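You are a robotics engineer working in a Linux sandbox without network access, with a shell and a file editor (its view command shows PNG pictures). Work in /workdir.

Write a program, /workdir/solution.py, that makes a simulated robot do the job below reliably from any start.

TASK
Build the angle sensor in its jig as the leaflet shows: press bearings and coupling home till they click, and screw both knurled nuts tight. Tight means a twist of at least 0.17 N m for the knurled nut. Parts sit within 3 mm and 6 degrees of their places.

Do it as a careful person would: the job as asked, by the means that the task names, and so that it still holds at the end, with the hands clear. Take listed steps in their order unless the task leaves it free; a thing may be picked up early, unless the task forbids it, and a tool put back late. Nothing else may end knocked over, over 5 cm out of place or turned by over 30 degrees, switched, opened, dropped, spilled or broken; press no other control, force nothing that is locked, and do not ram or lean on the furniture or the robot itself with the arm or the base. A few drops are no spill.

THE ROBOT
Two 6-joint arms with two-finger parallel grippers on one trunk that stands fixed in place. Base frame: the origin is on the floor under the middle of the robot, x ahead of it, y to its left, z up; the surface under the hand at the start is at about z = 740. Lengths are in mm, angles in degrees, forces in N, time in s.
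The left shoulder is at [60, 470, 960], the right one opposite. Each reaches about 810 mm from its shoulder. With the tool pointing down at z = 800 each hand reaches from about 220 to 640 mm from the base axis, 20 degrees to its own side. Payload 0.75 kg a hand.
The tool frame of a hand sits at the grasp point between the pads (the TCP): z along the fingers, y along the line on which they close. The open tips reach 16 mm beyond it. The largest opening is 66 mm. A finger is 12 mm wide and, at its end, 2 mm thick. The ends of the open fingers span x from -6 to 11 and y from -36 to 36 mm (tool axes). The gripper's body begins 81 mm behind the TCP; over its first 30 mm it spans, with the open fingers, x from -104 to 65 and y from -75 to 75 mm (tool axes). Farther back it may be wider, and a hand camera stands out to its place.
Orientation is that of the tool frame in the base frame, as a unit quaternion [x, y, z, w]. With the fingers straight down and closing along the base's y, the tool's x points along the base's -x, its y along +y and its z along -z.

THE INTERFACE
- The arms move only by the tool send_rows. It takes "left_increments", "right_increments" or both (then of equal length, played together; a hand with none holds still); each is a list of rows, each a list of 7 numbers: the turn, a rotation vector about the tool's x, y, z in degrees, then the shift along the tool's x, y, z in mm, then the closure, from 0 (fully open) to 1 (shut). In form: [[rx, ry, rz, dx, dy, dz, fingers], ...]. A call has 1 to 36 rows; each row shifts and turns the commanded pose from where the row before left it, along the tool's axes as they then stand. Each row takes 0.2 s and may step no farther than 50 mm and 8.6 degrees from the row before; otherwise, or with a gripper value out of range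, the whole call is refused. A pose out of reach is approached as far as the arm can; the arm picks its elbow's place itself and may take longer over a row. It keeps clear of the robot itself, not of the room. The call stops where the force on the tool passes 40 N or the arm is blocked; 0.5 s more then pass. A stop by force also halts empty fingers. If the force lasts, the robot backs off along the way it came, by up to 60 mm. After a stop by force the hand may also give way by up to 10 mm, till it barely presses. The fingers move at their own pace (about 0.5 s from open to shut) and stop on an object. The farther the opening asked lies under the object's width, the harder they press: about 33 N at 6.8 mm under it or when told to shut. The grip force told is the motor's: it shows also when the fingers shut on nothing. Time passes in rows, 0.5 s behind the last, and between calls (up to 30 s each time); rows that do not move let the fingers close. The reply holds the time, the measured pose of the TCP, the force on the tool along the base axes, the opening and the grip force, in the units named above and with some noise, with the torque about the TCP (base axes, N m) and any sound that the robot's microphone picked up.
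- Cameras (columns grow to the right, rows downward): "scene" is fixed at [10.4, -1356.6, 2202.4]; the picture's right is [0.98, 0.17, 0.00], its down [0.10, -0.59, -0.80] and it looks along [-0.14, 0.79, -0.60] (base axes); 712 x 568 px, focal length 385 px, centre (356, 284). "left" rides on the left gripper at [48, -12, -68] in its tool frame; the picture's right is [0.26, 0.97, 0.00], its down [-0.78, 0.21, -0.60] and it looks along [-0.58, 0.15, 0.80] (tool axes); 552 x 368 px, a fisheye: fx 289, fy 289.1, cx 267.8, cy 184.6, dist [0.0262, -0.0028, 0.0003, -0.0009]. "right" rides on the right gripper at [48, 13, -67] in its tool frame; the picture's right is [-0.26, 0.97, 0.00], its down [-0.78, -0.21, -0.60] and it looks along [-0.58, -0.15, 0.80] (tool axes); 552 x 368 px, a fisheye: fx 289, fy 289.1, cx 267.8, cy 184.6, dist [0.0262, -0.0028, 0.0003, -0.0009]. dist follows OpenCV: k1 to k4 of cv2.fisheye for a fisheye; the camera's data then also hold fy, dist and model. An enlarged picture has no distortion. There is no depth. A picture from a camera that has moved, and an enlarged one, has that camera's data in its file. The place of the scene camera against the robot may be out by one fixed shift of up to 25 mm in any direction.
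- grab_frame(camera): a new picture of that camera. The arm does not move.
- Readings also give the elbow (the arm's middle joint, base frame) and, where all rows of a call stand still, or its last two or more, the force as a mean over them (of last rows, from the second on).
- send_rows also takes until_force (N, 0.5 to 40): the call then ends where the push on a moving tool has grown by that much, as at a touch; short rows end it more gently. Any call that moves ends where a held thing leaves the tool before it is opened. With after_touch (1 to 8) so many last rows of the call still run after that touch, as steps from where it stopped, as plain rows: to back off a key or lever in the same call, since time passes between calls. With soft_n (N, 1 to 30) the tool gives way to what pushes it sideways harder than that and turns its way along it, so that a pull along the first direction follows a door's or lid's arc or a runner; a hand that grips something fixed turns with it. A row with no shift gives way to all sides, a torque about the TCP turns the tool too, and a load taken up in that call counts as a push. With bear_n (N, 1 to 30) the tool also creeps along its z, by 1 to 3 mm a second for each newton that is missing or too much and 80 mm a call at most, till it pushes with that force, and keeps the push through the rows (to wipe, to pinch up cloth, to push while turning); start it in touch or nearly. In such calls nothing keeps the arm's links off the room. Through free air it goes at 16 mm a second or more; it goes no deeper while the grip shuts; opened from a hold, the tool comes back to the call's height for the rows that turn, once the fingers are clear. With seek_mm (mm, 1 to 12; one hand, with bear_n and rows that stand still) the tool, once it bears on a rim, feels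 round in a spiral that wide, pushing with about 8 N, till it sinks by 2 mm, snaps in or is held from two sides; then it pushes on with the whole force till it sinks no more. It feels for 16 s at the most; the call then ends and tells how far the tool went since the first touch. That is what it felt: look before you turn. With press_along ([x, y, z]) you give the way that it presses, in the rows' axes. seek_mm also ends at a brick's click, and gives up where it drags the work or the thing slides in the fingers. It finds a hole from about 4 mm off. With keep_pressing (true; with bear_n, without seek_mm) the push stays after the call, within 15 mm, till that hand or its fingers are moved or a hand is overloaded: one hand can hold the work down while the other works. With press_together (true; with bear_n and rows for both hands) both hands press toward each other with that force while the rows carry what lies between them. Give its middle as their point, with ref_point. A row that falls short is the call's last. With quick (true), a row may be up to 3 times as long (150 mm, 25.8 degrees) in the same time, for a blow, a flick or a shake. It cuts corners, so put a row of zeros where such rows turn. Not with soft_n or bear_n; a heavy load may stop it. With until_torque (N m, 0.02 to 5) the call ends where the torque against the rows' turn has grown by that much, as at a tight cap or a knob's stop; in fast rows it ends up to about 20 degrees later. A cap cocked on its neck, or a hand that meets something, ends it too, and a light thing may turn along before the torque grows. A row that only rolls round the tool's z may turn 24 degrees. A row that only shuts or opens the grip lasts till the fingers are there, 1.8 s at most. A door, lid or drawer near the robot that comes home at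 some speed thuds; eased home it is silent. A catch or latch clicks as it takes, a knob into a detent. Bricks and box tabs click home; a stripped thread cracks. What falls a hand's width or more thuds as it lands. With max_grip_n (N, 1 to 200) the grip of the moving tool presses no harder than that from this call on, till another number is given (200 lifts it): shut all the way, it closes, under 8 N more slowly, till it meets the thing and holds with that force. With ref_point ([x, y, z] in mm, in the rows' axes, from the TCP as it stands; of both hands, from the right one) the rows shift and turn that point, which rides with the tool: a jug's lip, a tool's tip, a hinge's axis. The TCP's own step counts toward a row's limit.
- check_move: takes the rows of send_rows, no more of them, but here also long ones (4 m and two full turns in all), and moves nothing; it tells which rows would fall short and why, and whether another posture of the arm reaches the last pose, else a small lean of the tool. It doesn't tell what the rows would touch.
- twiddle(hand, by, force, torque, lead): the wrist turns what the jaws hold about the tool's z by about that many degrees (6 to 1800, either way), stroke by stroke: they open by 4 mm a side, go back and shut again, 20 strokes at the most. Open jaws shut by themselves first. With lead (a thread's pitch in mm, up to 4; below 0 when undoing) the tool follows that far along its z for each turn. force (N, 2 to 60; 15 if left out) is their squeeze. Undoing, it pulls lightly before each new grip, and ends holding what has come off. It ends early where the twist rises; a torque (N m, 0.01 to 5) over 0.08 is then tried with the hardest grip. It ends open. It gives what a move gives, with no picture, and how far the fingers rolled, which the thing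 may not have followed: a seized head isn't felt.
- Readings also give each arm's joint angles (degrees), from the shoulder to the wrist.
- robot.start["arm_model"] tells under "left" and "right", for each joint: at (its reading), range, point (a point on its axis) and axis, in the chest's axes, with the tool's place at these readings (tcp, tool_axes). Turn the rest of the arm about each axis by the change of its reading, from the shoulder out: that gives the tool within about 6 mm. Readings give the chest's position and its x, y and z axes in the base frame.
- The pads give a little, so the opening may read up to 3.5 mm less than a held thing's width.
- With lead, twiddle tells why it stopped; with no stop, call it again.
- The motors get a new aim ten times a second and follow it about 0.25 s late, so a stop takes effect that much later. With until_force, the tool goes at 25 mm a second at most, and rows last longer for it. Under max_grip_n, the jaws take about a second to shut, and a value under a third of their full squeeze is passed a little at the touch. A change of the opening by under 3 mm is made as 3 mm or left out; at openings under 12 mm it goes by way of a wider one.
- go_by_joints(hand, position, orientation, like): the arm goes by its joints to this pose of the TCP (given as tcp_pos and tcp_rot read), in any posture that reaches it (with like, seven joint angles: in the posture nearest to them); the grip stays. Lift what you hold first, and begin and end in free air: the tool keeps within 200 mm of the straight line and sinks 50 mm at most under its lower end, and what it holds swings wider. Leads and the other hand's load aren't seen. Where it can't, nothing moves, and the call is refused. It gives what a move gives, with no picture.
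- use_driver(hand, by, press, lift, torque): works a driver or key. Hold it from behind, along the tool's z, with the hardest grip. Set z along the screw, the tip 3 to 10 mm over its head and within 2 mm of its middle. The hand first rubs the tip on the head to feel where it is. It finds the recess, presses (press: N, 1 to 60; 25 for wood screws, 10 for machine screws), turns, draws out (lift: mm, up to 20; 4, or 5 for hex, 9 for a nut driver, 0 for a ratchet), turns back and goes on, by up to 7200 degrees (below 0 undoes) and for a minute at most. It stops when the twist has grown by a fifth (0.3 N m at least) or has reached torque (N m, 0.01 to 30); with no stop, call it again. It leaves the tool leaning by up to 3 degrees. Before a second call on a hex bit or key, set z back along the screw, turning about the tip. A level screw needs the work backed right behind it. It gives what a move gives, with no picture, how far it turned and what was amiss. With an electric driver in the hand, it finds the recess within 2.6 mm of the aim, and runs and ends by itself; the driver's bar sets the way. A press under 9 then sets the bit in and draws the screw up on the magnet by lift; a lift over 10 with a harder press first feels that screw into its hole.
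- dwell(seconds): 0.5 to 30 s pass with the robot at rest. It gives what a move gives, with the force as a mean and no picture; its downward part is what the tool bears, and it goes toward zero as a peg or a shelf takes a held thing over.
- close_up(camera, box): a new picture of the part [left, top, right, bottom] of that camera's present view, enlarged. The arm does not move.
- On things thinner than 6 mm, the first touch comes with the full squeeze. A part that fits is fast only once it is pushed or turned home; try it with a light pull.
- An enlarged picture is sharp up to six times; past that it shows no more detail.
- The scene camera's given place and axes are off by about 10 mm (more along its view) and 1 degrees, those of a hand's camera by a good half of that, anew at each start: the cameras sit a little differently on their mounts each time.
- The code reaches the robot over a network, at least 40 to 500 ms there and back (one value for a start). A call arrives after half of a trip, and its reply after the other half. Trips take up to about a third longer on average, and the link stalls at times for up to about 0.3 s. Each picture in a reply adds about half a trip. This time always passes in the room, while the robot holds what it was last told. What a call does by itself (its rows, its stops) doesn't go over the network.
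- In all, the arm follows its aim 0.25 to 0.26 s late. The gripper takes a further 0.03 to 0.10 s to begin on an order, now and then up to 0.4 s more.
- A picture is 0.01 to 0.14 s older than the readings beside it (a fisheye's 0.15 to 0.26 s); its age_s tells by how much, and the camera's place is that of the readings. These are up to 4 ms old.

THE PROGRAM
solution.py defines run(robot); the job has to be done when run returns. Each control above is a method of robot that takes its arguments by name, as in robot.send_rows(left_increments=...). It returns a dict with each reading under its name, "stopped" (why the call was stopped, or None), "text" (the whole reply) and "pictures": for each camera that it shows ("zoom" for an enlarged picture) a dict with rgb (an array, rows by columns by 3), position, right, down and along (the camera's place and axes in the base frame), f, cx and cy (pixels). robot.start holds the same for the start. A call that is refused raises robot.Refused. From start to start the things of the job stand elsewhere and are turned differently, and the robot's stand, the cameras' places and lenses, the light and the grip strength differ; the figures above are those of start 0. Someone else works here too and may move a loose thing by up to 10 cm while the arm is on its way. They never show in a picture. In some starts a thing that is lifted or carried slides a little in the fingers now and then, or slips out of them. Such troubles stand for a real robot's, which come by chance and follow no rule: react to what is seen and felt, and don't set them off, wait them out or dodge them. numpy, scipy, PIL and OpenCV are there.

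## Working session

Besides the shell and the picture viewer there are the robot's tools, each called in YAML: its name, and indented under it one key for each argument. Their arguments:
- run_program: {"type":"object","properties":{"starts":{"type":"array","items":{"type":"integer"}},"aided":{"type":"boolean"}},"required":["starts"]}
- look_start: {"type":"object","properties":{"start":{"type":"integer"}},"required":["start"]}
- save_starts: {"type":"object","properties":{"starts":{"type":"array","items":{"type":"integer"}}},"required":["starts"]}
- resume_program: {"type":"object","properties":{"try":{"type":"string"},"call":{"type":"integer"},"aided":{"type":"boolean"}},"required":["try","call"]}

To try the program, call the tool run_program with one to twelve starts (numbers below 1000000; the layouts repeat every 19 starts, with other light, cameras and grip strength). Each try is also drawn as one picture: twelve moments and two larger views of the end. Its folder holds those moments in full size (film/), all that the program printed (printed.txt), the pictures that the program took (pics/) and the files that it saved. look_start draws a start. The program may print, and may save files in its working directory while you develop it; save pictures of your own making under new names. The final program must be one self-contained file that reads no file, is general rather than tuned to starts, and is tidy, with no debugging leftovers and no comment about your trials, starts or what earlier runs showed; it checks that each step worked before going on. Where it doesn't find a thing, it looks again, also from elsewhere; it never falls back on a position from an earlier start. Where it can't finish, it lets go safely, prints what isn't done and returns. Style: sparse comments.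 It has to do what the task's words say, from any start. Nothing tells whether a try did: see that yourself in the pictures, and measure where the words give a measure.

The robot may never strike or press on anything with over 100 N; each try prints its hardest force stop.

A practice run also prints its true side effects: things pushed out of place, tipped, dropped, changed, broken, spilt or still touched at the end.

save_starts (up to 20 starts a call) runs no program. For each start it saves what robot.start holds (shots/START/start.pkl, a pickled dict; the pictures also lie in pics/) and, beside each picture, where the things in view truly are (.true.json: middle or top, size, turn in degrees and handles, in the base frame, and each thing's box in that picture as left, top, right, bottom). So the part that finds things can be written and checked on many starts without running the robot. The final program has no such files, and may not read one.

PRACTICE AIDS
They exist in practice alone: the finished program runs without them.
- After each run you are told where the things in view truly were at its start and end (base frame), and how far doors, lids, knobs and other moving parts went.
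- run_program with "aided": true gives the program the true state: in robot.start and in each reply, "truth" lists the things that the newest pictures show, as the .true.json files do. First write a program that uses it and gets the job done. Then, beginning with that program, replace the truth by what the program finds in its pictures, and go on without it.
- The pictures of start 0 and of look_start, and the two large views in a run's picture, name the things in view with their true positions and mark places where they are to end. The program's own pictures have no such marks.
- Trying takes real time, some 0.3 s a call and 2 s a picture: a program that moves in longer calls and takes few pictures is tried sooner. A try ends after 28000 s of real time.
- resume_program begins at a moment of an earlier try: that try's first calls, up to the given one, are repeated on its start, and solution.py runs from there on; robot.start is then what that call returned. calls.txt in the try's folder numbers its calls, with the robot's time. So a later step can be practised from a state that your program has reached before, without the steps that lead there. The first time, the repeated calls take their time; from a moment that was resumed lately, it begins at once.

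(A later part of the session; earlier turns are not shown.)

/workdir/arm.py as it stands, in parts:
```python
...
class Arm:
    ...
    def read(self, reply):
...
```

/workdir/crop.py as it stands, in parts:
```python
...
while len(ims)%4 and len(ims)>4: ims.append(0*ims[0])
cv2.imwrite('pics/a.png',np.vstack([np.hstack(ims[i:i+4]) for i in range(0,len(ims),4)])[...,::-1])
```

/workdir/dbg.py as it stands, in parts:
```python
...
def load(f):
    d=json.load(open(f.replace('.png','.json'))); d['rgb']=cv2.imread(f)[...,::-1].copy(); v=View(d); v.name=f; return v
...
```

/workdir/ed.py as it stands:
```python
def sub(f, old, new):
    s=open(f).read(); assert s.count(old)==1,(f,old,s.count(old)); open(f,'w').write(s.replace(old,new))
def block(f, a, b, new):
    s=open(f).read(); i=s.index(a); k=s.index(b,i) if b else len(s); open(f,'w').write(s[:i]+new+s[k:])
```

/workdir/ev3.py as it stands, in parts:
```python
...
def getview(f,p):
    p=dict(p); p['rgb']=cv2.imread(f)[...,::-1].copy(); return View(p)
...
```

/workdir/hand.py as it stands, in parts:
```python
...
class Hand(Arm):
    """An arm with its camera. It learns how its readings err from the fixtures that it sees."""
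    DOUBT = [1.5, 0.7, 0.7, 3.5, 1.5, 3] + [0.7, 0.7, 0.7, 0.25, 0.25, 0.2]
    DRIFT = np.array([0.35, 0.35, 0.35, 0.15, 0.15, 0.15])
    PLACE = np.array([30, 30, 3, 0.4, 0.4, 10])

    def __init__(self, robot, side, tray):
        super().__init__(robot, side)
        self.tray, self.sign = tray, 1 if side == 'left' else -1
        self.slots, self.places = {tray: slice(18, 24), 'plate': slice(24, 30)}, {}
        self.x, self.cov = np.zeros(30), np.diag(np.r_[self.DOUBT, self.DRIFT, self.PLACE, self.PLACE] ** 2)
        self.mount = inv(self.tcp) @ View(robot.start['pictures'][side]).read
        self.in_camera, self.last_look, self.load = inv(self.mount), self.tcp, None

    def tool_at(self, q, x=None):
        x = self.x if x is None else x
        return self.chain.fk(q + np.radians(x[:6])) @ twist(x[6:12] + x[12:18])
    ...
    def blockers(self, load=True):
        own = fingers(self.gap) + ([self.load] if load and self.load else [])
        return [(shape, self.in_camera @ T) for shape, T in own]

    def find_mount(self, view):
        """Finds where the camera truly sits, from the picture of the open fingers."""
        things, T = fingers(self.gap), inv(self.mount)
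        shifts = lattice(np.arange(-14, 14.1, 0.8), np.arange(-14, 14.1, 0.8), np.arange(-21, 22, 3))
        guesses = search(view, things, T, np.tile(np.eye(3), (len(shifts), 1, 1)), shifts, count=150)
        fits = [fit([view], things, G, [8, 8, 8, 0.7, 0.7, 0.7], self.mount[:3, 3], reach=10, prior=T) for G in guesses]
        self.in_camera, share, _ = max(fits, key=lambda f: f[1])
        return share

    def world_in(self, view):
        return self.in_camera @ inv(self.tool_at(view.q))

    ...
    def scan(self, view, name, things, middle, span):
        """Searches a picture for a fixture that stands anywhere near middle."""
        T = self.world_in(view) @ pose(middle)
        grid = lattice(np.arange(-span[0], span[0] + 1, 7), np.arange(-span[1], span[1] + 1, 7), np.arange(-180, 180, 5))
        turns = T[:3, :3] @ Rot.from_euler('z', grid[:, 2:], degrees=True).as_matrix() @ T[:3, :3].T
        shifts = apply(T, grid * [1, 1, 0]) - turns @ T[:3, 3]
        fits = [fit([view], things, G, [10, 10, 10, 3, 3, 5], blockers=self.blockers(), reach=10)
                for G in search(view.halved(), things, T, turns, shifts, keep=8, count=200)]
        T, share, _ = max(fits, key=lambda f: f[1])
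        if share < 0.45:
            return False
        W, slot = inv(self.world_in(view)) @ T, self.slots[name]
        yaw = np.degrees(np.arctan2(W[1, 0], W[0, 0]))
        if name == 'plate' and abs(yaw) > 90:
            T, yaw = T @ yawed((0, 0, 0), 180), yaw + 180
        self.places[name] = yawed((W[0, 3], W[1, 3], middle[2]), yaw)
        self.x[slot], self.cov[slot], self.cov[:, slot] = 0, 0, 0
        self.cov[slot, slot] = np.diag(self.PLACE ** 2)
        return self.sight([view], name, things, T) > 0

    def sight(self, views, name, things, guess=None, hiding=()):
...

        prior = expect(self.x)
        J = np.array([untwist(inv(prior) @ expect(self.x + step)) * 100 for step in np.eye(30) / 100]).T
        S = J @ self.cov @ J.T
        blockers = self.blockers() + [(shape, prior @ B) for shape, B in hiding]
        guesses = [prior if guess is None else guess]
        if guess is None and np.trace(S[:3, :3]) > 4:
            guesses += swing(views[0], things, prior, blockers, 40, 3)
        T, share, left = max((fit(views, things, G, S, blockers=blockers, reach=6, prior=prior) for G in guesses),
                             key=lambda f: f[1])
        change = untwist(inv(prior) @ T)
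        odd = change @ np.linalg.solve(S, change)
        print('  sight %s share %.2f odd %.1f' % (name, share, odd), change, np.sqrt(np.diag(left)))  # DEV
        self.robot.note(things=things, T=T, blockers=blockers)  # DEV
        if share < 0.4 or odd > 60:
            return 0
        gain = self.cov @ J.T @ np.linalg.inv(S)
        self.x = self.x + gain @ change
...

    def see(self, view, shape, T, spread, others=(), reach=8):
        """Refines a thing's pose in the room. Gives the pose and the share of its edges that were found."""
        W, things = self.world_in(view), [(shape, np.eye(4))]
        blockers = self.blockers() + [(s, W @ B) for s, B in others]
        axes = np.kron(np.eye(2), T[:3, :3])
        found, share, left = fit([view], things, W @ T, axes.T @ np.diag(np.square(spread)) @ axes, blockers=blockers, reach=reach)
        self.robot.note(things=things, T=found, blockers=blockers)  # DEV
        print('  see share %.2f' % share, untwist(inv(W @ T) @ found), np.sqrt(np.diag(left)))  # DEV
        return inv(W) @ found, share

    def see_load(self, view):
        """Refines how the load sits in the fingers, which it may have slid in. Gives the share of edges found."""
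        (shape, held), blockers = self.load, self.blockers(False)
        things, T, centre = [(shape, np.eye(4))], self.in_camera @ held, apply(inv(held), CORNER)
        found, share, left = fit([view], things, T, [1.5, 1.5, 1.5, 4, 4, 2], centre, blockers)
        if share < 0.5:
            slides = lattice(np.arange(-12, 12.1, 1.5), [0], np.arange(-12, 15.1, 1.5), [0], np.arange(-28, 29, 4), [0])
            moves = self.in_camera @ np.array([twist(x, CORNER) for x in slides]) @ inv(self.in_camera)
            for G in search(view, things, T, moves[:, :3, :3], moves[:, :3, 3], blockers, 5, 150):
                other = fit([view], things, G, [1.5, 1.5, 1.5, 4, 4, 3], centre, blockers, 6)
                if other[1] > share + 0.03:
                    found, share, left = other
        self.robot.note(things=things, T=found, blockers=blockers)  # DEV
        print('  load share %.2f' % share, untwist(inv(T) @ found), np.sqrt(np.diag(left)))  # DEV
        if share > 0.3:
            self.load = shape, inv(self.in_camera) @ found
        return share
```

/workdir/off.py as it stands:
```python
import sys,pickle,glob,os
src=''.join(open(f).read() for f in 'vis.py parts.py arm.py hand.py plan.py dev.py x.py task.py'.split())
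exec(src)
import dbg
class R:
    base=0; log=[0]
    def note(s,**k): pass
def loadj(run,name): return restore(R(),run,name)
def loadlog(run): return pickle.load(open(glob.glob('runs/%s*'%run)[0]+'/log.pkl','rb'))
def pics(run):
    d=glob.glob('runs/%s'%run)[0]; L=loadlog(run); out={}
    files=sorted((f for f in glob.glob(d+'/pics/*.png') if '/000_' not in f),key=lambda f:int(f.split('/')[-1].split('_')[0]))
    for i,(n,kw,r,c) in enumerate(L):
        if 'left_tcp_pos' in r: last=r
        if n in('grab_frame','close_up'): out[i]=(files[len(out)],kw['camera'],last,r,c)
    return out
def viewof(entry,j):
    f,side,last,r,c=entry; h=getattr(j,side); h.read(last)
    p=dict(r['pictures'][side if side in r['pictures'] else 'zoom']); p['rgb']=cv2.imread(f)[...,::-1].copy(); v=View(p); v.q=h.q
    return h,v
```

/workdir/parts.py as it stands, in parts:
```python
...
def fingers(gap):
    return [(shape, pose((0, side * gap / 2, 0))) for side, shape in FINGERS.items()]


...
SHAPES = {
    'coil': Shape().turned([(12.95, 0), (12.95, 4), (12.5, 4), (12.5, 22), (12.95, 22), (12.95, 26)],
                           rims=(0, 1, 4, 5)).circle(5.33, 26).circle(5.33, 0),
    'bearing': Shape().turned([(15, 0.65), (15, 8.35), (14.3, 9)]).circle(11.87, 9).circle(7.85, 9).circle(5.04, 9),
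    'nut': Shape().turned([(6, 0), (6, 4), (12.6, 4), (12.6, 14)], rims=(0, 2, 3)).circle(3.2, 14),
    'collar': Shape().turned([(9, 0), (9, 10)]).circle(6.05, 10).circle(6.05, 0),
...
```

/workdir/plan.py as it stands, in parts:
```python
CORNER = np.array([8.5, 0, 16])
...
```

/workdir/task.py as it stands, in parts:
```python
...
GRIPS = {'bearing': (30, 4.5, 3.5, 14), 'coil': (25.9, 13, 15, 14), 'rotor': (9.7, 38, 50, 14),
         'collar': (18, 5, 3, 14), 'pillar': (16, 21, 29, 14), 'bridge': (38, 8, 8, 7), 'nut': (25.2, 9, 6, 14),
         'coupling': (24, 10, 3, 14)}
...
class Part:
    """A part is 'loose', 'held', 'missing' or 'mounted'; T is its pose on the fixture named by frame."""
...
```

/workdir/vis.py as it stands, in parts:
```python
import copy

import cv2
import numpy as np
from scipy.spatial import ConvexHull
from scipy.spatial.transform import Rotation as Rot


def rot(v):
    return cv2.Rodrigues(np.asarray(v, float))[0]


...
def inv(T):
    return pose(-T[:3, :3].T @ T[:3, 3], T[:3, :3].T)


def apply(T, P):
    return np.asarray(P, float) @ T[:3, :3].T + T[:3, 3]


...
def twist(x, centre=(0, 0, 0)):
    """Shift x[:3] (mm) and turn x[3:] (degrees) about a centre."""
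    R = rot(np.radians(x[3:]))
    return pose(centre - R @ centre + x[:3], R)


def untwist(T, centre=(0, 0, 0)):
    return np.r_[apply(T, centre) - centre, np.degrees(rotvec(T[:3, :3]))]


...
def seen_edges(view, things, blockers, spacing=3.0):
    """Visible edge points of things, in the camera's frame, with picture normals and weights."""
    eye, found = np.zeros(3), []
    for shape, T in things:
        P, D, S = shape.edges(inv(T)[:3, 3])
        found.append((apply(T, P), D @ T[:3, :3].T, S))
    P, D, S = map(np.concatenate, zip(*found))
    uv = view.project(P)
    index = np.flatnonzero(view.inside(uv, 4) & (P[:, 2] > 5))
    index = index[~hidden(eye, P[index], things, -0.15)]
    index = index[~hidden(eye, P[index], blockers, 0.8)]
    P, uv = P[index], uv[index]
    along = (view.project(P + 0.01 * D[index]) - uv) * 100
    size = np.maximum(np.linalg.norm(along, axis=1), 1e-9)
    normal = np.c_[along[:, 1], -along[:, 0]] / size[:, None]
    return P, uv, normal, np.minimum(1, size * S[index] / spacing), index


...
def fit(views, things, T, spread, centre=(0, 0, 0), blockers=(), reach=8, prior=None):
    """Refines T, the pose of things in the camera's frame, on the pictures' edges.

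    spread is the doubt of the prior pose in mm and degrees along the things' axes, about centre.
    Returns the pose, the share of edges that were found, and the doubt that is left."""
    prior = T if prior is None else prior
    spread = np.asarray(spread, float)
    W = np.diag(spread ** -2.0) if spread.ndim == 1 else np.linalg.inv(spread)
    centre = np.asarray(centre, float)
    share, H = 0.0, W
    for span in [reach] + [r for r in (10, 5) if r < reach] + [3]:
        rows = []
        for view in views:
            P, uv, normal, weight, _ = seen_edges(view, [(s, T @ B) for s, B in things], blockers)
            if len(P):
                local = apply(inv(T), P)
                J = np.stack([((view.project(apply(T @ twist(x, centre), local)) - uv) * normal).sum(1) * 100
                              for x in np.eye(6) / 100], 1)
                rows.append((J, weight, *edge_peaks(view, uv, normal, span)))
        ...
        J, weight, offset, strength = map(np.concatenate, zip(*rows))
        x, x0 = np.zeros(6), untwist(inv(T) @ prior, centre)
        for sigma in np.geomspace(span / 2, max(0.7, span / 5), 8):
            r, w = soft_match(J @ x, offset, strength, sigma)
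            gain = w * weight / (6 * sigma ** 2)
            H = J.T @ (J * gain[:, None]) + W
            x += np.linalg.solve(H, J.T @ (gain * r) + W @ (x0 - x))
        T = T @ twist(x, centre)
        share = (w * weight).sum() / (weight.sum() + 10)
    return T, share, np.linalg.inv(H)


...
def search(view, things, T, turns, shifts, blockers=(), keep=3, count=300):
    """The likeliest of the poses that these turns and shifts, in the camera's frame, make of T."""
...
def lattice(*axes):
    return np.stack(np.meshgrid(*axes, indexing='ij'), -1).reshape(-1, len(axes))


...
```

```bash
cd /workdir && cat > ev5.py <<'E'
exec(open('ev3.py').read().split("if __name__")[0])
import collections
eps=pickle.load(open('/tmp/loadset.pkl','rb'))
H={k:Part(k,'x',(0,0,0)).height for k in GRIPS}
def evaluate(method,kinds=None,verbose=True,only=None):
    err=collections.defaultdict(list); t0=time.time(); n=0
    for e in eps:
        if kinds and e['kind'] not in kinds or only and not only(e): continue
        if e['kind']=='nut' and any(v['truth'] and v['truth']['tilt']>150 for v in e['views']): continue
        h=Hand.__new__(Hand); h.robot=R(); h.load=(SHAPES[e['kind']],e['prior']); h.taken=e['prior']
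        for v in e['views']:
            h.in_camera,h.gap=v['C'],v['gap']; n+=1
            if method is None: T=v['T']
            else:
                with contextlib.redirect_stdout(io.StringIO()): method(h,getview(v['f'],v['p']))
                T=h.in_camera@h.load[1]
            if v['plate'] is None or not v['truth']: continue
            U=inv(v['plate'])@T; est=np.degrees(np.arccos(min(1,abs(U[2,2])))); tt=min(v['truth']['tilt'],180-v['truth']['tilt'])
            c=apply(U,(0,0,H[e['kind']]/2))+(540,0,760)-v['truth']['centre']
            if np.linalg.norm(c)>25: continue
            err[e['kind']].append((abs(est-tt),np.linalg.norm(c)))
            if verbose and (abs(est-tt)>2.5 or np.linalg.norm(c)>3): print('  ',e['run'],e['kind'],v['i'],'est %.1f true %d'%(est,tt),c.round(1))
    for k,x in err.items():
        x=np.array(x); print('%-9s n %3d tilt mean %.2f >1.5: %2d >2.5: %2d | pos mean %.2f >3: %d'%(k,len(x),x[:,0].mean(),(x[:,0]>1.5).sum(),(x[:,0]>2.5).sum(),x[:,1].mean(),(x[:,1]>3).sum()))
    print('per view %.2f s'%((time.time()-t0)/n))
import io,contextlib
if __name__=='__main__':
    evaluate(None,verbose=False)
    evaluate(Hand.see_load,verbose=False)
E
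python3 ev5.py
```

```text
bearing   n 115 tilt mean 0.45 >1.5:  3 >2.5:  0 | pos mean 0.78 >3: 0
coil      n 313 tilt mean 0.40 >1.5:  0 >2.5:  0 | pos mean 0.81 >3: 1
rotor     n  50 tilt mean 1.12 >1.5:  1 >2.5:  1 | pos mean 0.83 >3: 2
collar    n  54 tilt mean 1.20 >1.5:  6 >2.5:  5 | pos mean 1.14 >3: 5
pillar    n 173 tilt mean 1.60 >1.5: 36 >2.5: 28 | pos mean 4.09 >3: 71
bridge    n  64 tilt mean 0.35 >1.5:  0 >2.5:  0 | pos mean 0.81 >3: 0
nut       n  65 tilt mean 0.45 >1.5:  0 >2.5:  0 | pos mean 0.86 >3: 0
coupling  n 148 tilt mean 0.35 >1.5:  0 >2.5:  0 | pos mean 3.04 >3: 29
per view 0.00 s
bearing   n 115 tilt mean 0.45 >1.5:  3 >2.5:  0 | pos mean 0.78 >3: 0
coil      n 313 tilt mean 0.40 >1.5:  0 >2.5:  0 | pos mean 0.81 >3: 1
rotor     n  50 tilt mean 0.65 >1.5:  1 >2.5:  1 | pos mean 0.79 >3: 1
collar    n  54 tilt mean 1.20 >1.5:  6 >2.5:  5 | pos mean 1.15 >3: 5
pillar    n 173 tilt mean 0.96 >1.5: 33 >2.5: 13 | pos mean 3.29 >3: 43
bridge    n  64 tilt mean 0.36 >1.5:  0 >2.5:  0 | pos mean 0.82 >3: 0
nut       n  65 tilt mean 0.45 >1.5:  0 >2.5:  0 | pos mean 0.86 >3: 0
coupling  n 148 tilt mean 0.35 >1.5:  0 >2.5:  0 | pos mean 3.04 >3: 29
per view 0.02 s
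```

```bash
cd /workdir && python3 - <<'E' | cut -c1-100 | awk 'NR%3==0' | head -40
exec(open('ev5.py').read().rsplit("if __name__",1)[0])
evaluate(Hand.see_load,kinds=['pillar','coupling'])
E
```

```text
   038_start16 coupling 768 est 0.4 true 1 [ 3.4 -0.5 -0.3]
   038_start16 coupling 776 est 0.2 true 0 [11.5  7.3 -0.5]
   038_start16 coupling 784 est 0.3 true 0 [12.3  7.4 -0.3]
   038_start16 coupling 792 est 0.1 true 0 [11.7  6.9 -0.2]
   038_start17 coupling 751 est 0.4 true 1 [12.3 -5.3  0.4]
   038_start17 coupling 759 est 0.4 true 1 [12.7 -4.7  0.1]
   038_start17 coupling 767 est 0.1 true 0 [  4.  -10.5  -0.4]
   038_start17 coupling 775 est 0.2 true 0 [  5.2 -10.   -0.2]
   038_start17 coupling 783 est 0.0 true 0 [  4.5 -11.1  -0.6]
   043_start26 pillar 407 est 1.7 true 5 [ 3.1  1.5 -1.5]
   043_start26 pillar 423 est 1.6 true 3 [ 2.3  0.9 -1.9]
   043_start26 pillar 442 est 3.3 true 2 [ 3.9  1.7 -2. ]
   043_start26 pillar 456 est 0.9 true 4 [ 4.9  1.9 -1.6]
   043_start26 pillar 562 est 6.9 true 5 [-2.1  2.1 -0.4]
   043_start28 pillar 385 est 0.6 true 5 [ 1.9  5.2 -4.5]
   043_start28 pillar 405 est 1.5 true 3 [ 1.8  2.1 -3. ]
   043_start28 pillar 415 est 1.0 true 1 [-14.2 -16.5  -0.3]
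   043_start28 pillar 433 est 0.8 true 1 [11.6 10.8 -0.3]
   043_start28 pillar 447 est 0.5 true 0 [-2.6 -5.6  0.5]
   043_start28 pillar 455 est 0.5 true 0 [-12.   -4.8   0.1]
   043_start28 pillar 465 est 0.3 true 0 [-11.4  -5.    0.2]
   043_start28 pillar 473 est 0.5 true 0 [-11.6  -4.8   0.3]
   043_start28 pillar 481 est 0.5 true 1 [  4.4 -23.4   0.4]
   043_start28 pillar 489 est 0.3 true 0 [-12.4  -4.3   0.1]
   043_start28 pillar 497 est 0.1 true 0 [-12.3  -4.3   0.5]
per view 0.02 s
```

```bash
cd /workdir && sed -i 's/            if np.linalg.norm(c)>25: continue/            if np.linalg.norm(c)>25: continue\n            c[:2]=0/; s/np.linalg.norm(c)>3)/np.linalg.norm(c)>1.8)/; s/>3: %d/>1.8: %d/; s/(x\[:,1\]>3)/(x[:,1]>1.8)/' ev5.py && python3 - <<'E'
from ed import *
sub('vis.py', """    return P, uv, normal, np.minimum(1, size * S[index] / spacing), index
""", """    length = size * S[index]
    weight = np.minimum(1, length / spacing)
    if len(things) == 1 and CROWD:
        off = uv - uv[:, None]
        across = (off * normal[:, None]).sum(-1) ** 2
        near = np.exp(-across / (2 * CROWD ** 2) - ((off ** 2).sum(-1) - across) / 50) * (normal @ normal.T) ** 4
        weight = weight / np.maximum(1, near @ length / 12.5)
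    return P, uv, normal, weight, index
""")
sub('vis.py', "def rot(v):", "CROWD = 0\ndef rot(v):")
sub('vis.py', "        share = (w * weight).sum() / (weight.sum() + 10)\n", "        share = (w * weight).sum() / (weight.sum() + 10)\n        fit.total = weight.sum(); fit.found = (w * weight).sum()\n")
E
cat > ev6.py <<'E'
exec(open('ev5.py').read().rsplit("if __name__",1)[0])
def make(c=0.35,margin=4,tight=(1,1,1,2,2,2),nudge=True,orig=True,wide=0.5):
    def see_load(self, view):
        (shape, held), blockers = self.load, self.blockers(False)
        things, T, centre = [(shape, np.eye(4))], self.in_camera @ held, apply(inv(held), CORNER)
        def f(G,spread,reach,cost):
            U,s,_=fit([view], things, G, spread, centre, blockers, reach); return (fit.found-c*fit.total-cost, U, s)
        fits=[f(T,tight,6,0)]
        if orig: fits.append(f(self.in_camera@self.taken,tight,6,1))
        slides = lattice(np.arange(-12, 12.1, 1.5), [0], np.arange(-12, 15.1, 1.5), [0], np.arange(-28, 29, 4), [0])
        G=[]
        if nudge: G+=[self.in_camera@twist(np.array([dx,0,dz,0,a,0.]),CORNER)@held for dx,dz,a in [(0,0,0),(3,0,0),(-3,0,0),(0,3,0),(0,-3,0),(0,0,5),(0,0,-5),(0,0,10),(0,0,-10)]]
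        if max(x[2] for x in fits)<wide:
            moves = self.in_camera @ np.array([twist(x, CORNER) for x in slides]) @ inv(self.in_camera)
            G+=search(view, things, T, moves[:, :3, :3], moves[:, :3, 3], blockers, 5, 150)
        fits+=[f(g,[1.5,1.5,1.5,4,4,3],8,margin) for g in G]
        _,found,share=max(fits,key=lambda x:x[0])
        if share > 0.3: self.load = shape, inv(self.in_camera) @ found
        return share
    return see_load
if __name__=='__main__':
    for a in sys.argv[1:]:
        crowd,kw=a.split(':'); CROWD=float(crowd); print('=====',a); evaluate(Hand.see_load if kw=='old' else eval('make(%s)'%kw),verbose=False)
E
(timeout 570 python3 ev6.py 0:old 1.5:old 0: > /tmp/a1 2>&1 &); timeout 570 python3 ev6.py 1.5: 2.5: > /tmp/a2 2>&1; sleep 5; cat /tmp/a1 /tmp/a2
```

```text
===== 0:old
bearing   n 115 tilt mean 0.45 >1.5:  3 >2.5:  0 | pos mean 0.34 >1.8: 0
coil      n 313 tilt mean 0.40 >1.5:  0 >2.5:  0 | pos mean 0.31 >1.8: 1
rotor     n  50 tilt mean 0.65 >1.5:  1 >2.5:  1 | pos mean 0.37 >1.8: 2
collar    n  54 tilt mean 1.20 >1.5:  6 >2.5:  5 | pos mean 0.47 >1.8: 2
pillar    n 173 tilt mean 0.96 >1.5: 33 >2.5: 13 | pos mean 0.56 >1.8: 10
bridge    n  64 tilt mean 0.36 >1.5:  0 >2.5:  0 | pos mean 0.36 >1.8: 0
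nut       n  65 tilt mean 0.45 >1.5:  0 >2.5:  0 | pos mean 0.32 >1.8: 0
coupling  n 148 tilt mean 0.35 >1.5:  0 >2.5:  0 | pos mean 0.51 >1.8: 4
per view 0.02 s
===== 1.5:old
bearing   n 115 tilt mean 0.45 >1.5:  3 >2.5:  0 | pos mean 0.34 >1.8: 0
coil      n 313 tilt mean 0.40 >1.5:  0 >2.5:  0 | pos mean 0.31 >1.8: 1
rotor     n  50 tilt mean 0.63 >1.5:  1 >2.5:  1 | pos mean 0.37 >1.8: 2
collar    n  54 tilt mean 0.48 >1.5:  1 >2.5:  0 | pos mean 0.31 >1.8: 0
pillar    n 173 tilt mean 0.95 >1.5: 36 >2.5: 12 | pos mean 0.52 >1.8: 7
bridge    n  64 tilt mean 0.33 >1.5:  0 >2.5:  0 | pos mean 0.34 >1.8: 0
nut       n  65 tilt mean 0.44 >1.5:  0 >2.5:  0 | pos mean 0.32 >1.8: 0
coupling  n 148 tilt mean 0.35 >1.5:  0 >2.5:  0 | pos mean 0.51 >1.8: 4
per view 0.03 s
===== 0:
bearing   n 115 tilt mean 0.45 >1.5:  3 >2.5:  0 | pos mean 0.34 >1.8: 0
coil      n 313 tilt mean 0.40 >1.5:  1 >2.5:  0 | pos mean 0.30 >1.8: 1
rotor     n  50 tilt mean 0.42 >1.5:  0 >2.5:  0 | pos mean 0.28 >1.8: 0
collar    n  54 tilt mean 0.45 >1.5:  3 >2.5:  0 | pos mean 0.29 >1.8: 0
pillar    n 173 tilt mean 0.84 >1.5: 25 >2.5: 10 | pos mean 0.50 >1.8: 9
bridge    n  64 tilt mean 0.34 >1.5:  0 >2.5:  0 | pos mean 0.33 >1.8: 0
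nut       n  65 tilt mean 0.45 >1.5:  0 >2.5:  0 | pos mean 0.32 >1.8: 0
coupling  n 148 tilt mean 0.35 >1.5:  0 >2.5:  0 | pos mean 0.50 >1.8: 4
per view 0.07 s
===== 1.5:
bearing   n 115 tilt mean 0.45 >1.5:  3 >2.5:  0 | pos mean 0.34 >1.8: 0
coil      n 313 tilt mean 0.40 >1.5:  1 >2.5:  0 | pos mean 0.31 >1.8: 1
rotor     n  50 tilt mean 0.41 >1.5:  0 >2.5:  0 | pos mean 0.28 >1.8: 0
collar    n  54 tilt mean 0.45 >1.5:  1 >2.5:  1 | pos mean 0.29 >1.8: 0
pillar    n 173 tilt mean 0.60 >1.5: 20 >2.5:  2 | pos mean 0.43 >1.8: 2
bridge    n  64 tilt mean 0.34 >1.5:  0 >2.5:  0 | pos mean 0.33 >1.8: 0
nut       n  65 tilt mean 0.45 >1.5:  0 >2.5:  0 | pos mean 0.32 >1.8: 0
coupling  n 148 tilt mean 0.36 >1.5:  0 >2.5:  0 | pos mean 0.50 >1.8: 4
per view 0.15 s
===== 2.5:
bearing   n 115 tilt mean 0.45 >1.5:  3 >2.5:  0 | pos mean 0.34 >1.8: 0
coil      n 313 tilt mean 0.40 >1.5:  1 >2.5:  0 | pos mean 0.30 >1.8: 1
rotor     n  50 tilt mean 0.41 >1.5:  0 >2.5:  0 | pos mean 0.28 >1.8: 0
collar    n  54 tilt mean 0.40 >1.5:  0 >2.5:  0 | pos mean 0.29 >1.8: 0
pillar    n 173 tilt mean 0.62 >1.5: 21 >2.5:  3 | pos mean 0.43 >1.8: 2
bridge    n  64 tilt mean 0.34 >1.5:  0 >2.5:  0 | pos mean 0.33 >1.8: 0
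nut       n  65 tilt mean 0.45 >1.5:  0 >2.5:  0 | pos mean 0.31 >1.8: 0
coupling  n 148 tilt mean 0.36 >1.5:  0 >2.5:  0 | pos mean 0.50 >1.8: 4
per view 0.14 s
```

```bash
cd /workdir && (timeout 570 python3 - > /tmp/a1 2>&1 <<'E' &
exec(open('ev6.py').read().rsplit("if __name__",1)[0])
CROWD=2
for kw in ('c=0.25','c=0.15','c=0.25,margin=2','c=0.25,margin=7','c=0.25,tight=(1.5,1.5,1.5,4,4,2)','c=0.25,orig=False','c=0.25,wide=0.6'):
    print(kw); evaluate(eval('make(%s)'%kw),kinds=['pillar','collar','rotor'],verbose=False)
E
); timeout 570 python3 - <<'E'
exec(open('ev6.py').read().rsplit("if __name__",1)[0])
CROWD=2
evaluate(make(c=0.25),verbose=True)
E
sleep 200; cat /tmp/a1 | grep -v 'per view'
```

```text
   038_start6 coupling 698 est 0.2 true 0 [ 0.  0. -2.]
   038_start6 coupling 712 est 0.2 true 0 [ 0.   0.  -1.9]
   038_start6 coupling 720 est 0.2 true 0 [ 0.   0.  -1.8]
   038_start6 coupling 740 est 0.3 true 0 [ 0.   0.  -1.9]
   043_start22 coil 106 est 0.5 true 2 [ 0.   0.  -3.5]
   043_start26 pillar 421 est 3.9 true 3 [ 0.   0.  -1.8]
   043_start26 pillar 452 est 4.7 true 4 [ 0.   0.  -1.8]
   043_start26 pillar 516 est 5.5 true 3 [ 0.   0.  -1.6]
   043_start26 pillar 609 est 7.5 true 3 [ 0.   0.  -0.9]
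   043_start26 pillar 612 est 6.5 true 3 [ 0.   0.  -0.4]
bearing   n 115 tilt mean 0.45 >1.5:  3 >2.5:  0 | pos mean 0.34 >1.8: 0
coil      n 313 tilt mean 0.40 >1.5:  1 >2.5:  0 | pos mean 0.30 >1.8: 1
rotor     n  50 tilt mean 0.41 >1.5:  0 >2.5:  0 | pos mean 0.28 >1.8: 0
collar    n  54 tilt mean 0.40 >1.5:  0 >2.5:  0 | pos mean 0.28 >1.8: 0
pillar    n 173 tilt mean 0.62 >1.5: 21 >2.5:  3 | pos mean 0.43 >1.8: 2
bridge    n  64 tilt mean 0.34 >1.5:  0 >2.5:  0 | pos mean 0.33 >1.8: 0
nut       n  65 tilt mean 0.45 >1.5:  0 >2.5:  0 | pos mean 0.31 >1.8: 0
coupling  n 148 tilt mean 0.35 >1.5:  0 >2.5:  0 | pos mean 0.50 >1.8: 4
per view 0.15 s
c=0.25
rotor     n  50 tilt mean 0.41 >1.5:  0 >2.5:  0 | pos mean 0.28 >1.8: 0
collar    n  54 tilt mean 0.40 >1.5:  0 >2.5:  0 | pos mean 0.28 >1.8: 0
pillar    n 173 tilt mean 0.62 >1.5: 21 >2.5:  3 | pos mean 0.43 >1.8: 2
c=0.15
rotor     n  50 tilt mean 0.41 >1.5:  0 >2.5:  0 | pos mean 0.28 >1.8: 0
collar    n  54 tilt mean 0.40 >1.5:  0 >2.5:  0 | pos mean 0.28 >1.8: 0
pillar    n 173 tilt mean 0.63 >1.5: 21 >2.5:  4 | pos mean 0.43 >1.8: 2
c=0.25,margin=2
rotor     n  50 tilt mean 0.41 >1.5:  0 >2.5:  0 | pos mean 0.28 >1.8: 0
collar    n  54 tilt mean 0.43 >1.5:  0 >2.5:  0 | pos mean 0.28 >1.8: 0
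pillar    n 173 tilt mean 0.70 >1.5: 25 >2.5:  6 | pos mean 0.44 >1.8: 1
c=0.25,margin=7
rotor     n  50 tilt mean 0.41 >1.5:  0 >2.5:  0 | pos mean 0.28 >1.8: 0
collar    n  54 tilt mean 0.44 >1.5:  1 >2.5:  1 | pos mean 0.29 >1.8: 0
pillar    n 173 tilt mean 0.67 >1.5: 23 >2.5:  5 | pos mean 0.43 >1.8: 2
c=0.25,tight=(1.5,1.5,1.5,4,4,2)
rotor     n  50 tilt mean 0.42 >1.5:  0 >2.5:  0 | pos mean 0.28 >1.8: 0
collar    n  54 tilt mean 0.49 >1.5:  1 >2.5:  0 | pos mean 0.29 >1.8: 0
pillar    n 173 tilt mean 0.70 >1.5: 26 >2.5:  5 | pos mean 0.45 >1.8: 3
c=0.25,orig=False
rotor     n  50 tilt mean 0.41 >1.5:  0 >2.5:  0 | pos mean 0.27 >1.8: 0
collar    n  54 tilt mean 0.40 >1.5:  0 >2.5:  0 | pos mean 0.28 >1.8: 0
pillar    n 173 tilt mean 0.62 >1.5: 20 >2.5:  5 | pos mean 0.42 >1.8: 1
c=0.25,wide=0.6
rotor     n  50 tilt mean 0.41 >1.5:  0 >2.5:  0 | pos mean 0.28 >1.8: 0
collar    n  54 tilt mean 0.40 >1.5:  0 >2.5:  0 | pos mean 0.28 >1.8: 0
pillar    n 173 tilt mean 0.62 >1.5: 21 >2.5:  3 | pos mean 0.43 >1.8: 2
```

```bash
cd /workdir && python3 - <<'E'
from ed import *
sub('vis.py', "CROWD = 0\ndef rot(v):", "Match = namedtuple('Match', 'T share proof doubt')\n\n\ndef rot(v):")
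sub('vis.py', "import copy\n", "import copy\nfrom collections import namedtuple\n")
sub('vis.py', "from scipy.spatial.transform import Rotation as Rot\n\n\n", "from scipy.spatial.transform import Rotation as Rot\n\n")
sub('vis.py', """    if len(things) == 1 and CROWD:
""", """    if len(things) == 1:
        # Edges that fall together in the picture count only once.
""")
sub('vis.py', "np.exp(-across / (2 * CROWD ** 2) -", "np.exp(-across / 8 -")
sub('vis.py', """        share = (w * weight).sum() / (weight.sum() + 10)
        fit.total = weight.sum(); fit.found = (w * weight).sum()
    return T, share, np.linalg.inv(H)""", """        found, total = (w * weight).sum(), weight.sum()
    return Match(T, found / (total + 10), found - total / 4, np.linalg.inv(H))""")
sub('vis.py', "    share, H = 0.0, W\n", "    found, total, H = 0, 0, W\n")
sub('vis.py', """    Returns the pose, the share of edges that were found, and the doubt that is left.\"\"\"""", """    Gives the pose, the share of edges that were found, the weight of that proof, and the doubt that is left.\"\"\"""")
sub('hand.py', """        self.in_camera, share, _ = max(fits, key=lambda f: f[1])
        return share""", """        best = max(fits, key=lambda f: f.share)
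        self.in_camera = best.T
        return best.share""")
sub('hand.py', """        T, share, _ = max(fits, key=lambda f: f[1])
""", """        T, share, _, _ = max(fits, key=lambda f: f.share)
""")
sub('hand.py', """        T, share, left = max((fit(views, things, G, S, blockers=blockers, reach=6, prior=prior) for G in guesses),
                             key=lambda f: f[1])""", """        fits = [fit(views, things, G, S, blockers=blockers, reach=6, prior=prior) for G in guesses]
        T, share, _, left = max(fits, key=lambda f: f.share)""")
block('hand.py', "    def see(self, view", None, '''    def see(self, view, shape, T, spread, others=(), reach=8):
        """Refines a thing's pose in the room."""
        W, things = self.world_in(view), [(shape, np.eye(4))]
        blockers = self.blockers() + [(s, W @ B) for s, B in others]
        axes = np.kron(np.eye(2), T[:3, :3])
        match = fit([view], things, W @ T, axes.T @ np.diag(np.square(spread)) @ axes, blockers=blockers, reach=reach)
        self.robot.note(things=things, T=match.T, blockers=blockers)  # DEV
        print('  see share %.2f proof %.1f' % match[1:3], untwist(inv(W @ T) @ match.T))  # DEV
        return match._replace(T=inv(W) @ match.T)

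    def see_load(self, view):
        """Refines how the load sits in the fingers. A slide has to be borne out clearly by the picture."""
        (shape, held), blockers = self.load, self.blockers(False)
        things, T, centre = [(shape, np.eye(4))], self.in_camera @ held, apply(inv(held), CORNER)

        def moves(slides):
            return self.in_camera @ np.array([twist(x, CORNER) for x in slides]) @ inv(self.in_camera)

        still = fit([view], things, T, [1, 1, 1, 2, 2, 2], centre, blockers, 6)
        guesses = list(moves(self.NUDGES) @ T)
        if still.share < 0.55:
            slid = moves(self.SLIDES)
            guesses += search(view, things, T, slid[:, :3, :3], slid[:, :3, 3], blockers, 5, 150)
        best = max((fit([view], things, G, [1.5, 1.5, 1.5, 4, 4, 3], centre, blockers) for G in guesses),
                   key=lambda f: f.proof)
        if best.proof < still.proof + 4:
            best = still
        self.robot.note(things=things, T=best.T, blockers=blockers)  # DEV
        print('  load share %.2f' % best.share, untwist(inv(T) @ best.T), 'proof %.1f %.1f' % (still.proof, best.proof))  # DEV
        if best.share > 0.3:
            self.load = shape, inv(self.in_camera) @ best.T
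''')
sub('hand.py', """    PLACE = np.array([30, 30, 3, 0.4, 0.4, 10])
""", """    PLACE = np.array([30, 30, 3, 0.4, 0.4, 10])
    NUDGES = np.r_[lattice([-3, 3], [0], [0], [0], [0], [0]), lattice([0], [0], [-3, 3], [0], [0], [0]),
                   lattice([0], [0], [0], [0], [-10, -5, 0, 5, 10], [0])]
    SLIDES = lattice(np.arange(-12, 12.1, 1.5), [0], np.arange(-12, 15.1, 1.5), [0], np.arange(-28, 29, 4), [0])
""")
E
grep -n "hand.see(" task.py | cut -c1-150; for s in 18 21 25 24; do echo "-- $s"; grep 'TROUBLE' runs/043_start$s/out.txt | tail -1 | cut -c1-300; awk '/TROUBLE/{s=""} {s=s"\n"$0} END{print s}' runs/043_start$s/out.txt | grep found | head -8 | cut -c1-150; done
```

```text
165:            T, share = hand.see(view, part.shape, guess, FALLEN, others, 5)
167:                T, share = hand.see(view, part.shape, T, FALLEN, others, 4)
301:            T, share = hand.see(view, part.shape, self.where(hand, part), part.doubt, self.around(hand, part))
447:        fits = [hand.see(view, part.shape, hand.place('plate') @ up(h) @ seat, [1, 1, 1.5, 3, 3, 2], others, 6)
573:            T, _ = hand.see(view, nut.shape, self.where(hand, nut), [0.4, 0.4, 1.5, 1, 1, 1], self.around(hand, nut))
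-- 18
TROUBLE [('rotor', 'missing')] 395.0 [ 507.58 -164.82  918.13] 0.0 [('sensor rotor', [448.0, -126.0, 757.0], 111, 89.0), ('rotor parts holder', [471.0, -306.0, 748.0], 0, -90.0)]
found rotor 0.2734485993046608 (array([ 356.32, -288.48,  766.52]), array([ 1.  , -0.  , -0.02])) 245
found rotor 0.39469646381188805 (array([ 481.49, -152.99,  760.08]), array([-0.61,  0.78, -0.17])) 248
found rotor 0.29094926195167187 (array([569.14, -78.28, 762.51]), array([ 0.64, -0.03,  0.77])) 251
found rotor 0.35955071219993634 (array([ 478.49, -122.51,  760.24]), array([-0.35, -0.94,  0.02])) 254
found rotor 0.39995662288256145 (array([568.82, -74.88, 763.07]), array([ 0.65, -0.02,  0.76])) 257
found rotor 0.34357955563834897 (array([ 464.47, -123.87,  752.78]), array([ 0.33, -0.8 ,  0.51])) 260
found rotor 0.4388791298710614 (array([ 545.74, -182.77,  766.88]), array([-0.02, -1.  , -0.03])) 263
found rotor 0.35964593345829476 (array([ 461.34, -126.09,  752.88]), array([ 0.52, -0.77,  0.38])) 266
-- 21
TROUBLE [('bridge', 'missing')] 1213.8 [552.12 -70.69 887.  ] 0.0 [('bearing bridge', [574.0, -159.0, 757.0], 4, -81.0)]
found bridge 0 False 531
found bridge 0 False 534
found bridge 0 False 537
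found bridge 0 False 540
found bridge 0 False 543
found bridge 0 False 546
found bridge 0 False 549
found bridge 0 False 552
-- 25
TROUBLE [('coil', 'missing')] 297.1 [561.68  39.95 882.62] 0.0 [('red coil', [558.0, -31.0, 773.0], 0, -54.0), ('yellow coil', [561.0, 316.0, 759.0], 0, -103.0), ('blue coil', [521.0, -30.0, 773.0], 0, -70.0), ('red coil', [530.0, 184.0, 759.0], 0, -103.0), ('yellow coil', [576.0, 0.0, 773.0], 0, -1
found coil 0 False 167
found coil 0 False 170
found coil 0 False 173
found coil 0 False 176
found coil 0 False 179
found coil 0 False 182
found coil 0 False 185
found coil 0 False 188
-- 24
TROUBLE [('bearing', 'missing')] 238.4 [669.86 626.9  808.59] 44.0 [('bearing bridge', [576.0, -298.0, 752.0], 0, -105.0), ('ball bearing', [660.0, 238.0, 761.0], 90, -52.0), ('ball bearing', [696.0, 272.0, 750.0], 0, -72.0)]
found bearing 0.6230967886172574 (array([843.44, 679.85, 754.99]), array([-0.33,  0.95, -0.01])) 118
```

```bash
cd /workdir && cat > pv.py <<'E'
exec(open('off.py').read())
ims=[]
for a in sys.argv[1:]:
    run,call=a.split(':'); im=cv2.imread(pics(run)[int(call)][0]); im=(255*(im/255.)**.8).astype(np.uint8); cv2.putText(im,a[4:],(4,14),0,.5,(0,255,255)); ims.append(im)
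while len(ims)%3 and len(ims)>3: ims.append(0*ims[0])
cv2.imwrite('pics/a.png',np.vstack([np.hstack(ims[i:i+3]) for i in range(0,len(ims),3)]))
E
python3 pv.py 043_start18:245 043_start18:248 043_start18:260 043_start21:531 043_start21:534 043_start25:167 043_start25:170 043_start27:418 043_start27:421; awk '/held thing left/{f=1} f' runs/043_start24/out.txt | grep 'found\|option\|Once' | cut -c1-150 | head -30
```

```text
Once more, since stopped in row 12 (left hand): the held thing left the tool; the commanded pose is now the measured one
found bearing 0 False 67
  option 6 share 0.49 like 1.00 False [540.28   1.84 760.1 ] [-0.02  0.07  1.  ]
  option 7 share 0.49 like 1.00 False [540.31   1.71 760.  ] [-0.02  0.07  1.  ]
found bearing 0.49396143115182367 (array([540.28,   1.84, 760.1 ]), array([-0.02,  0.07,  1.  ])) 70
  option 1 share 0.41 like 1.00 False [536.45  -2.65 761.01] [-0.1   0.11  0.99]
  option 2 share 0.40 like 1.00 False [534.04  -1.59 759.7 ] [-0.1   0.06  0.99]
  option 3 share 0.39 like 1.00 False [534.34  -1.75 759.42] [-0.07  0.05  1.  ]
  option 4 share 0.41 like 1.00 False [533.43  -1.22 760.47] [-0.11  0.06  0.99]
  option 5 share 0.41 like 1.00 False [533.94  -1.48 759.86] [-0.09  0.06  0.99]
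  option 12 share 0.55 like 1.00 False [557.14 -41.04 775.78] [0.55 0.83 0.  ]
  option 13 share 0.49 like 1.00 False [559.97  19.96 774.84] [ 0.34  0.94 -0.  ]
  option 14 share 0.40 like 0.00 False [569.02 140.01 754.93] [-0.29  0.96  0.02]
  option 17 share 0.53 like 1.00 False [557.12 -42.15 775.47] [ 0.61  0.79 -0.01]
found bearing 0.5515156633466214 (array([557.14, -41.04, 775.78]), array([0.55, 0.83, 0.  ])) 73
found bearing 0 False 76
  option 15 share 0.41 like 1.00 False [867.2   -2.19 753.79] [ 0.09  1.   -0.04]
  option 17 share 0.39 like 1.00 False [864.09  -0.32 754.29] [ 0.11  0.99 -0.02]
found bearing 0.4076723138839042 (array([867.2 ,  -2.19, 753.79]), array([ 0.09,  1.  , -0.04])) 79
  option 5 share 0.36 like 0.53 False [939.55 -48.79 739.79] [-0.1   0.03  0.99]
  option 7 share 0.38 like 0.52 False [937.25 -46.42 740.69] [-0.09  0.04  1.  ]
  option 10 share 0.47 like 0.35 False [ 885.04 -104.66  755.18] [-0.79  0.61  0.  ]
  option 11 share 0.40 like 0.27 False [ 877.25 -101.65  755.21] [1.   0.01 0.03]
  option 13 share 0.39 like 1.00 False [ 884.01 -139.53  754.66] [ 0.    1.   -0.03]
  option 14 share 0.39 like 1.00 False [ 887.24 -140.49  754.86] [-0.09  0.99 -0.05]
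  option 16 share 0.41 like 1.00 False [881.95  27.99 754.36] [-0.12  0.99  0.02]
  option 17 share 0.42 like 1.00 False [883.05  28.21 754.37] [-0.17  0.99  0.  ]
found bearing 0.4174834603288728 (array([883.05,  28.21, 754.37]), array([-0.17,  0.99,  0.  ])) 82
  option 16 share 0.69 like 0.99 False [644.04 594.25 755.01] [-0.91  0.41 -0.02]
found bearing 0.6935359280277825 (array([644.04, 594.25, 755.01]), array([-0.91,  0.41, -0.02])) 85
```

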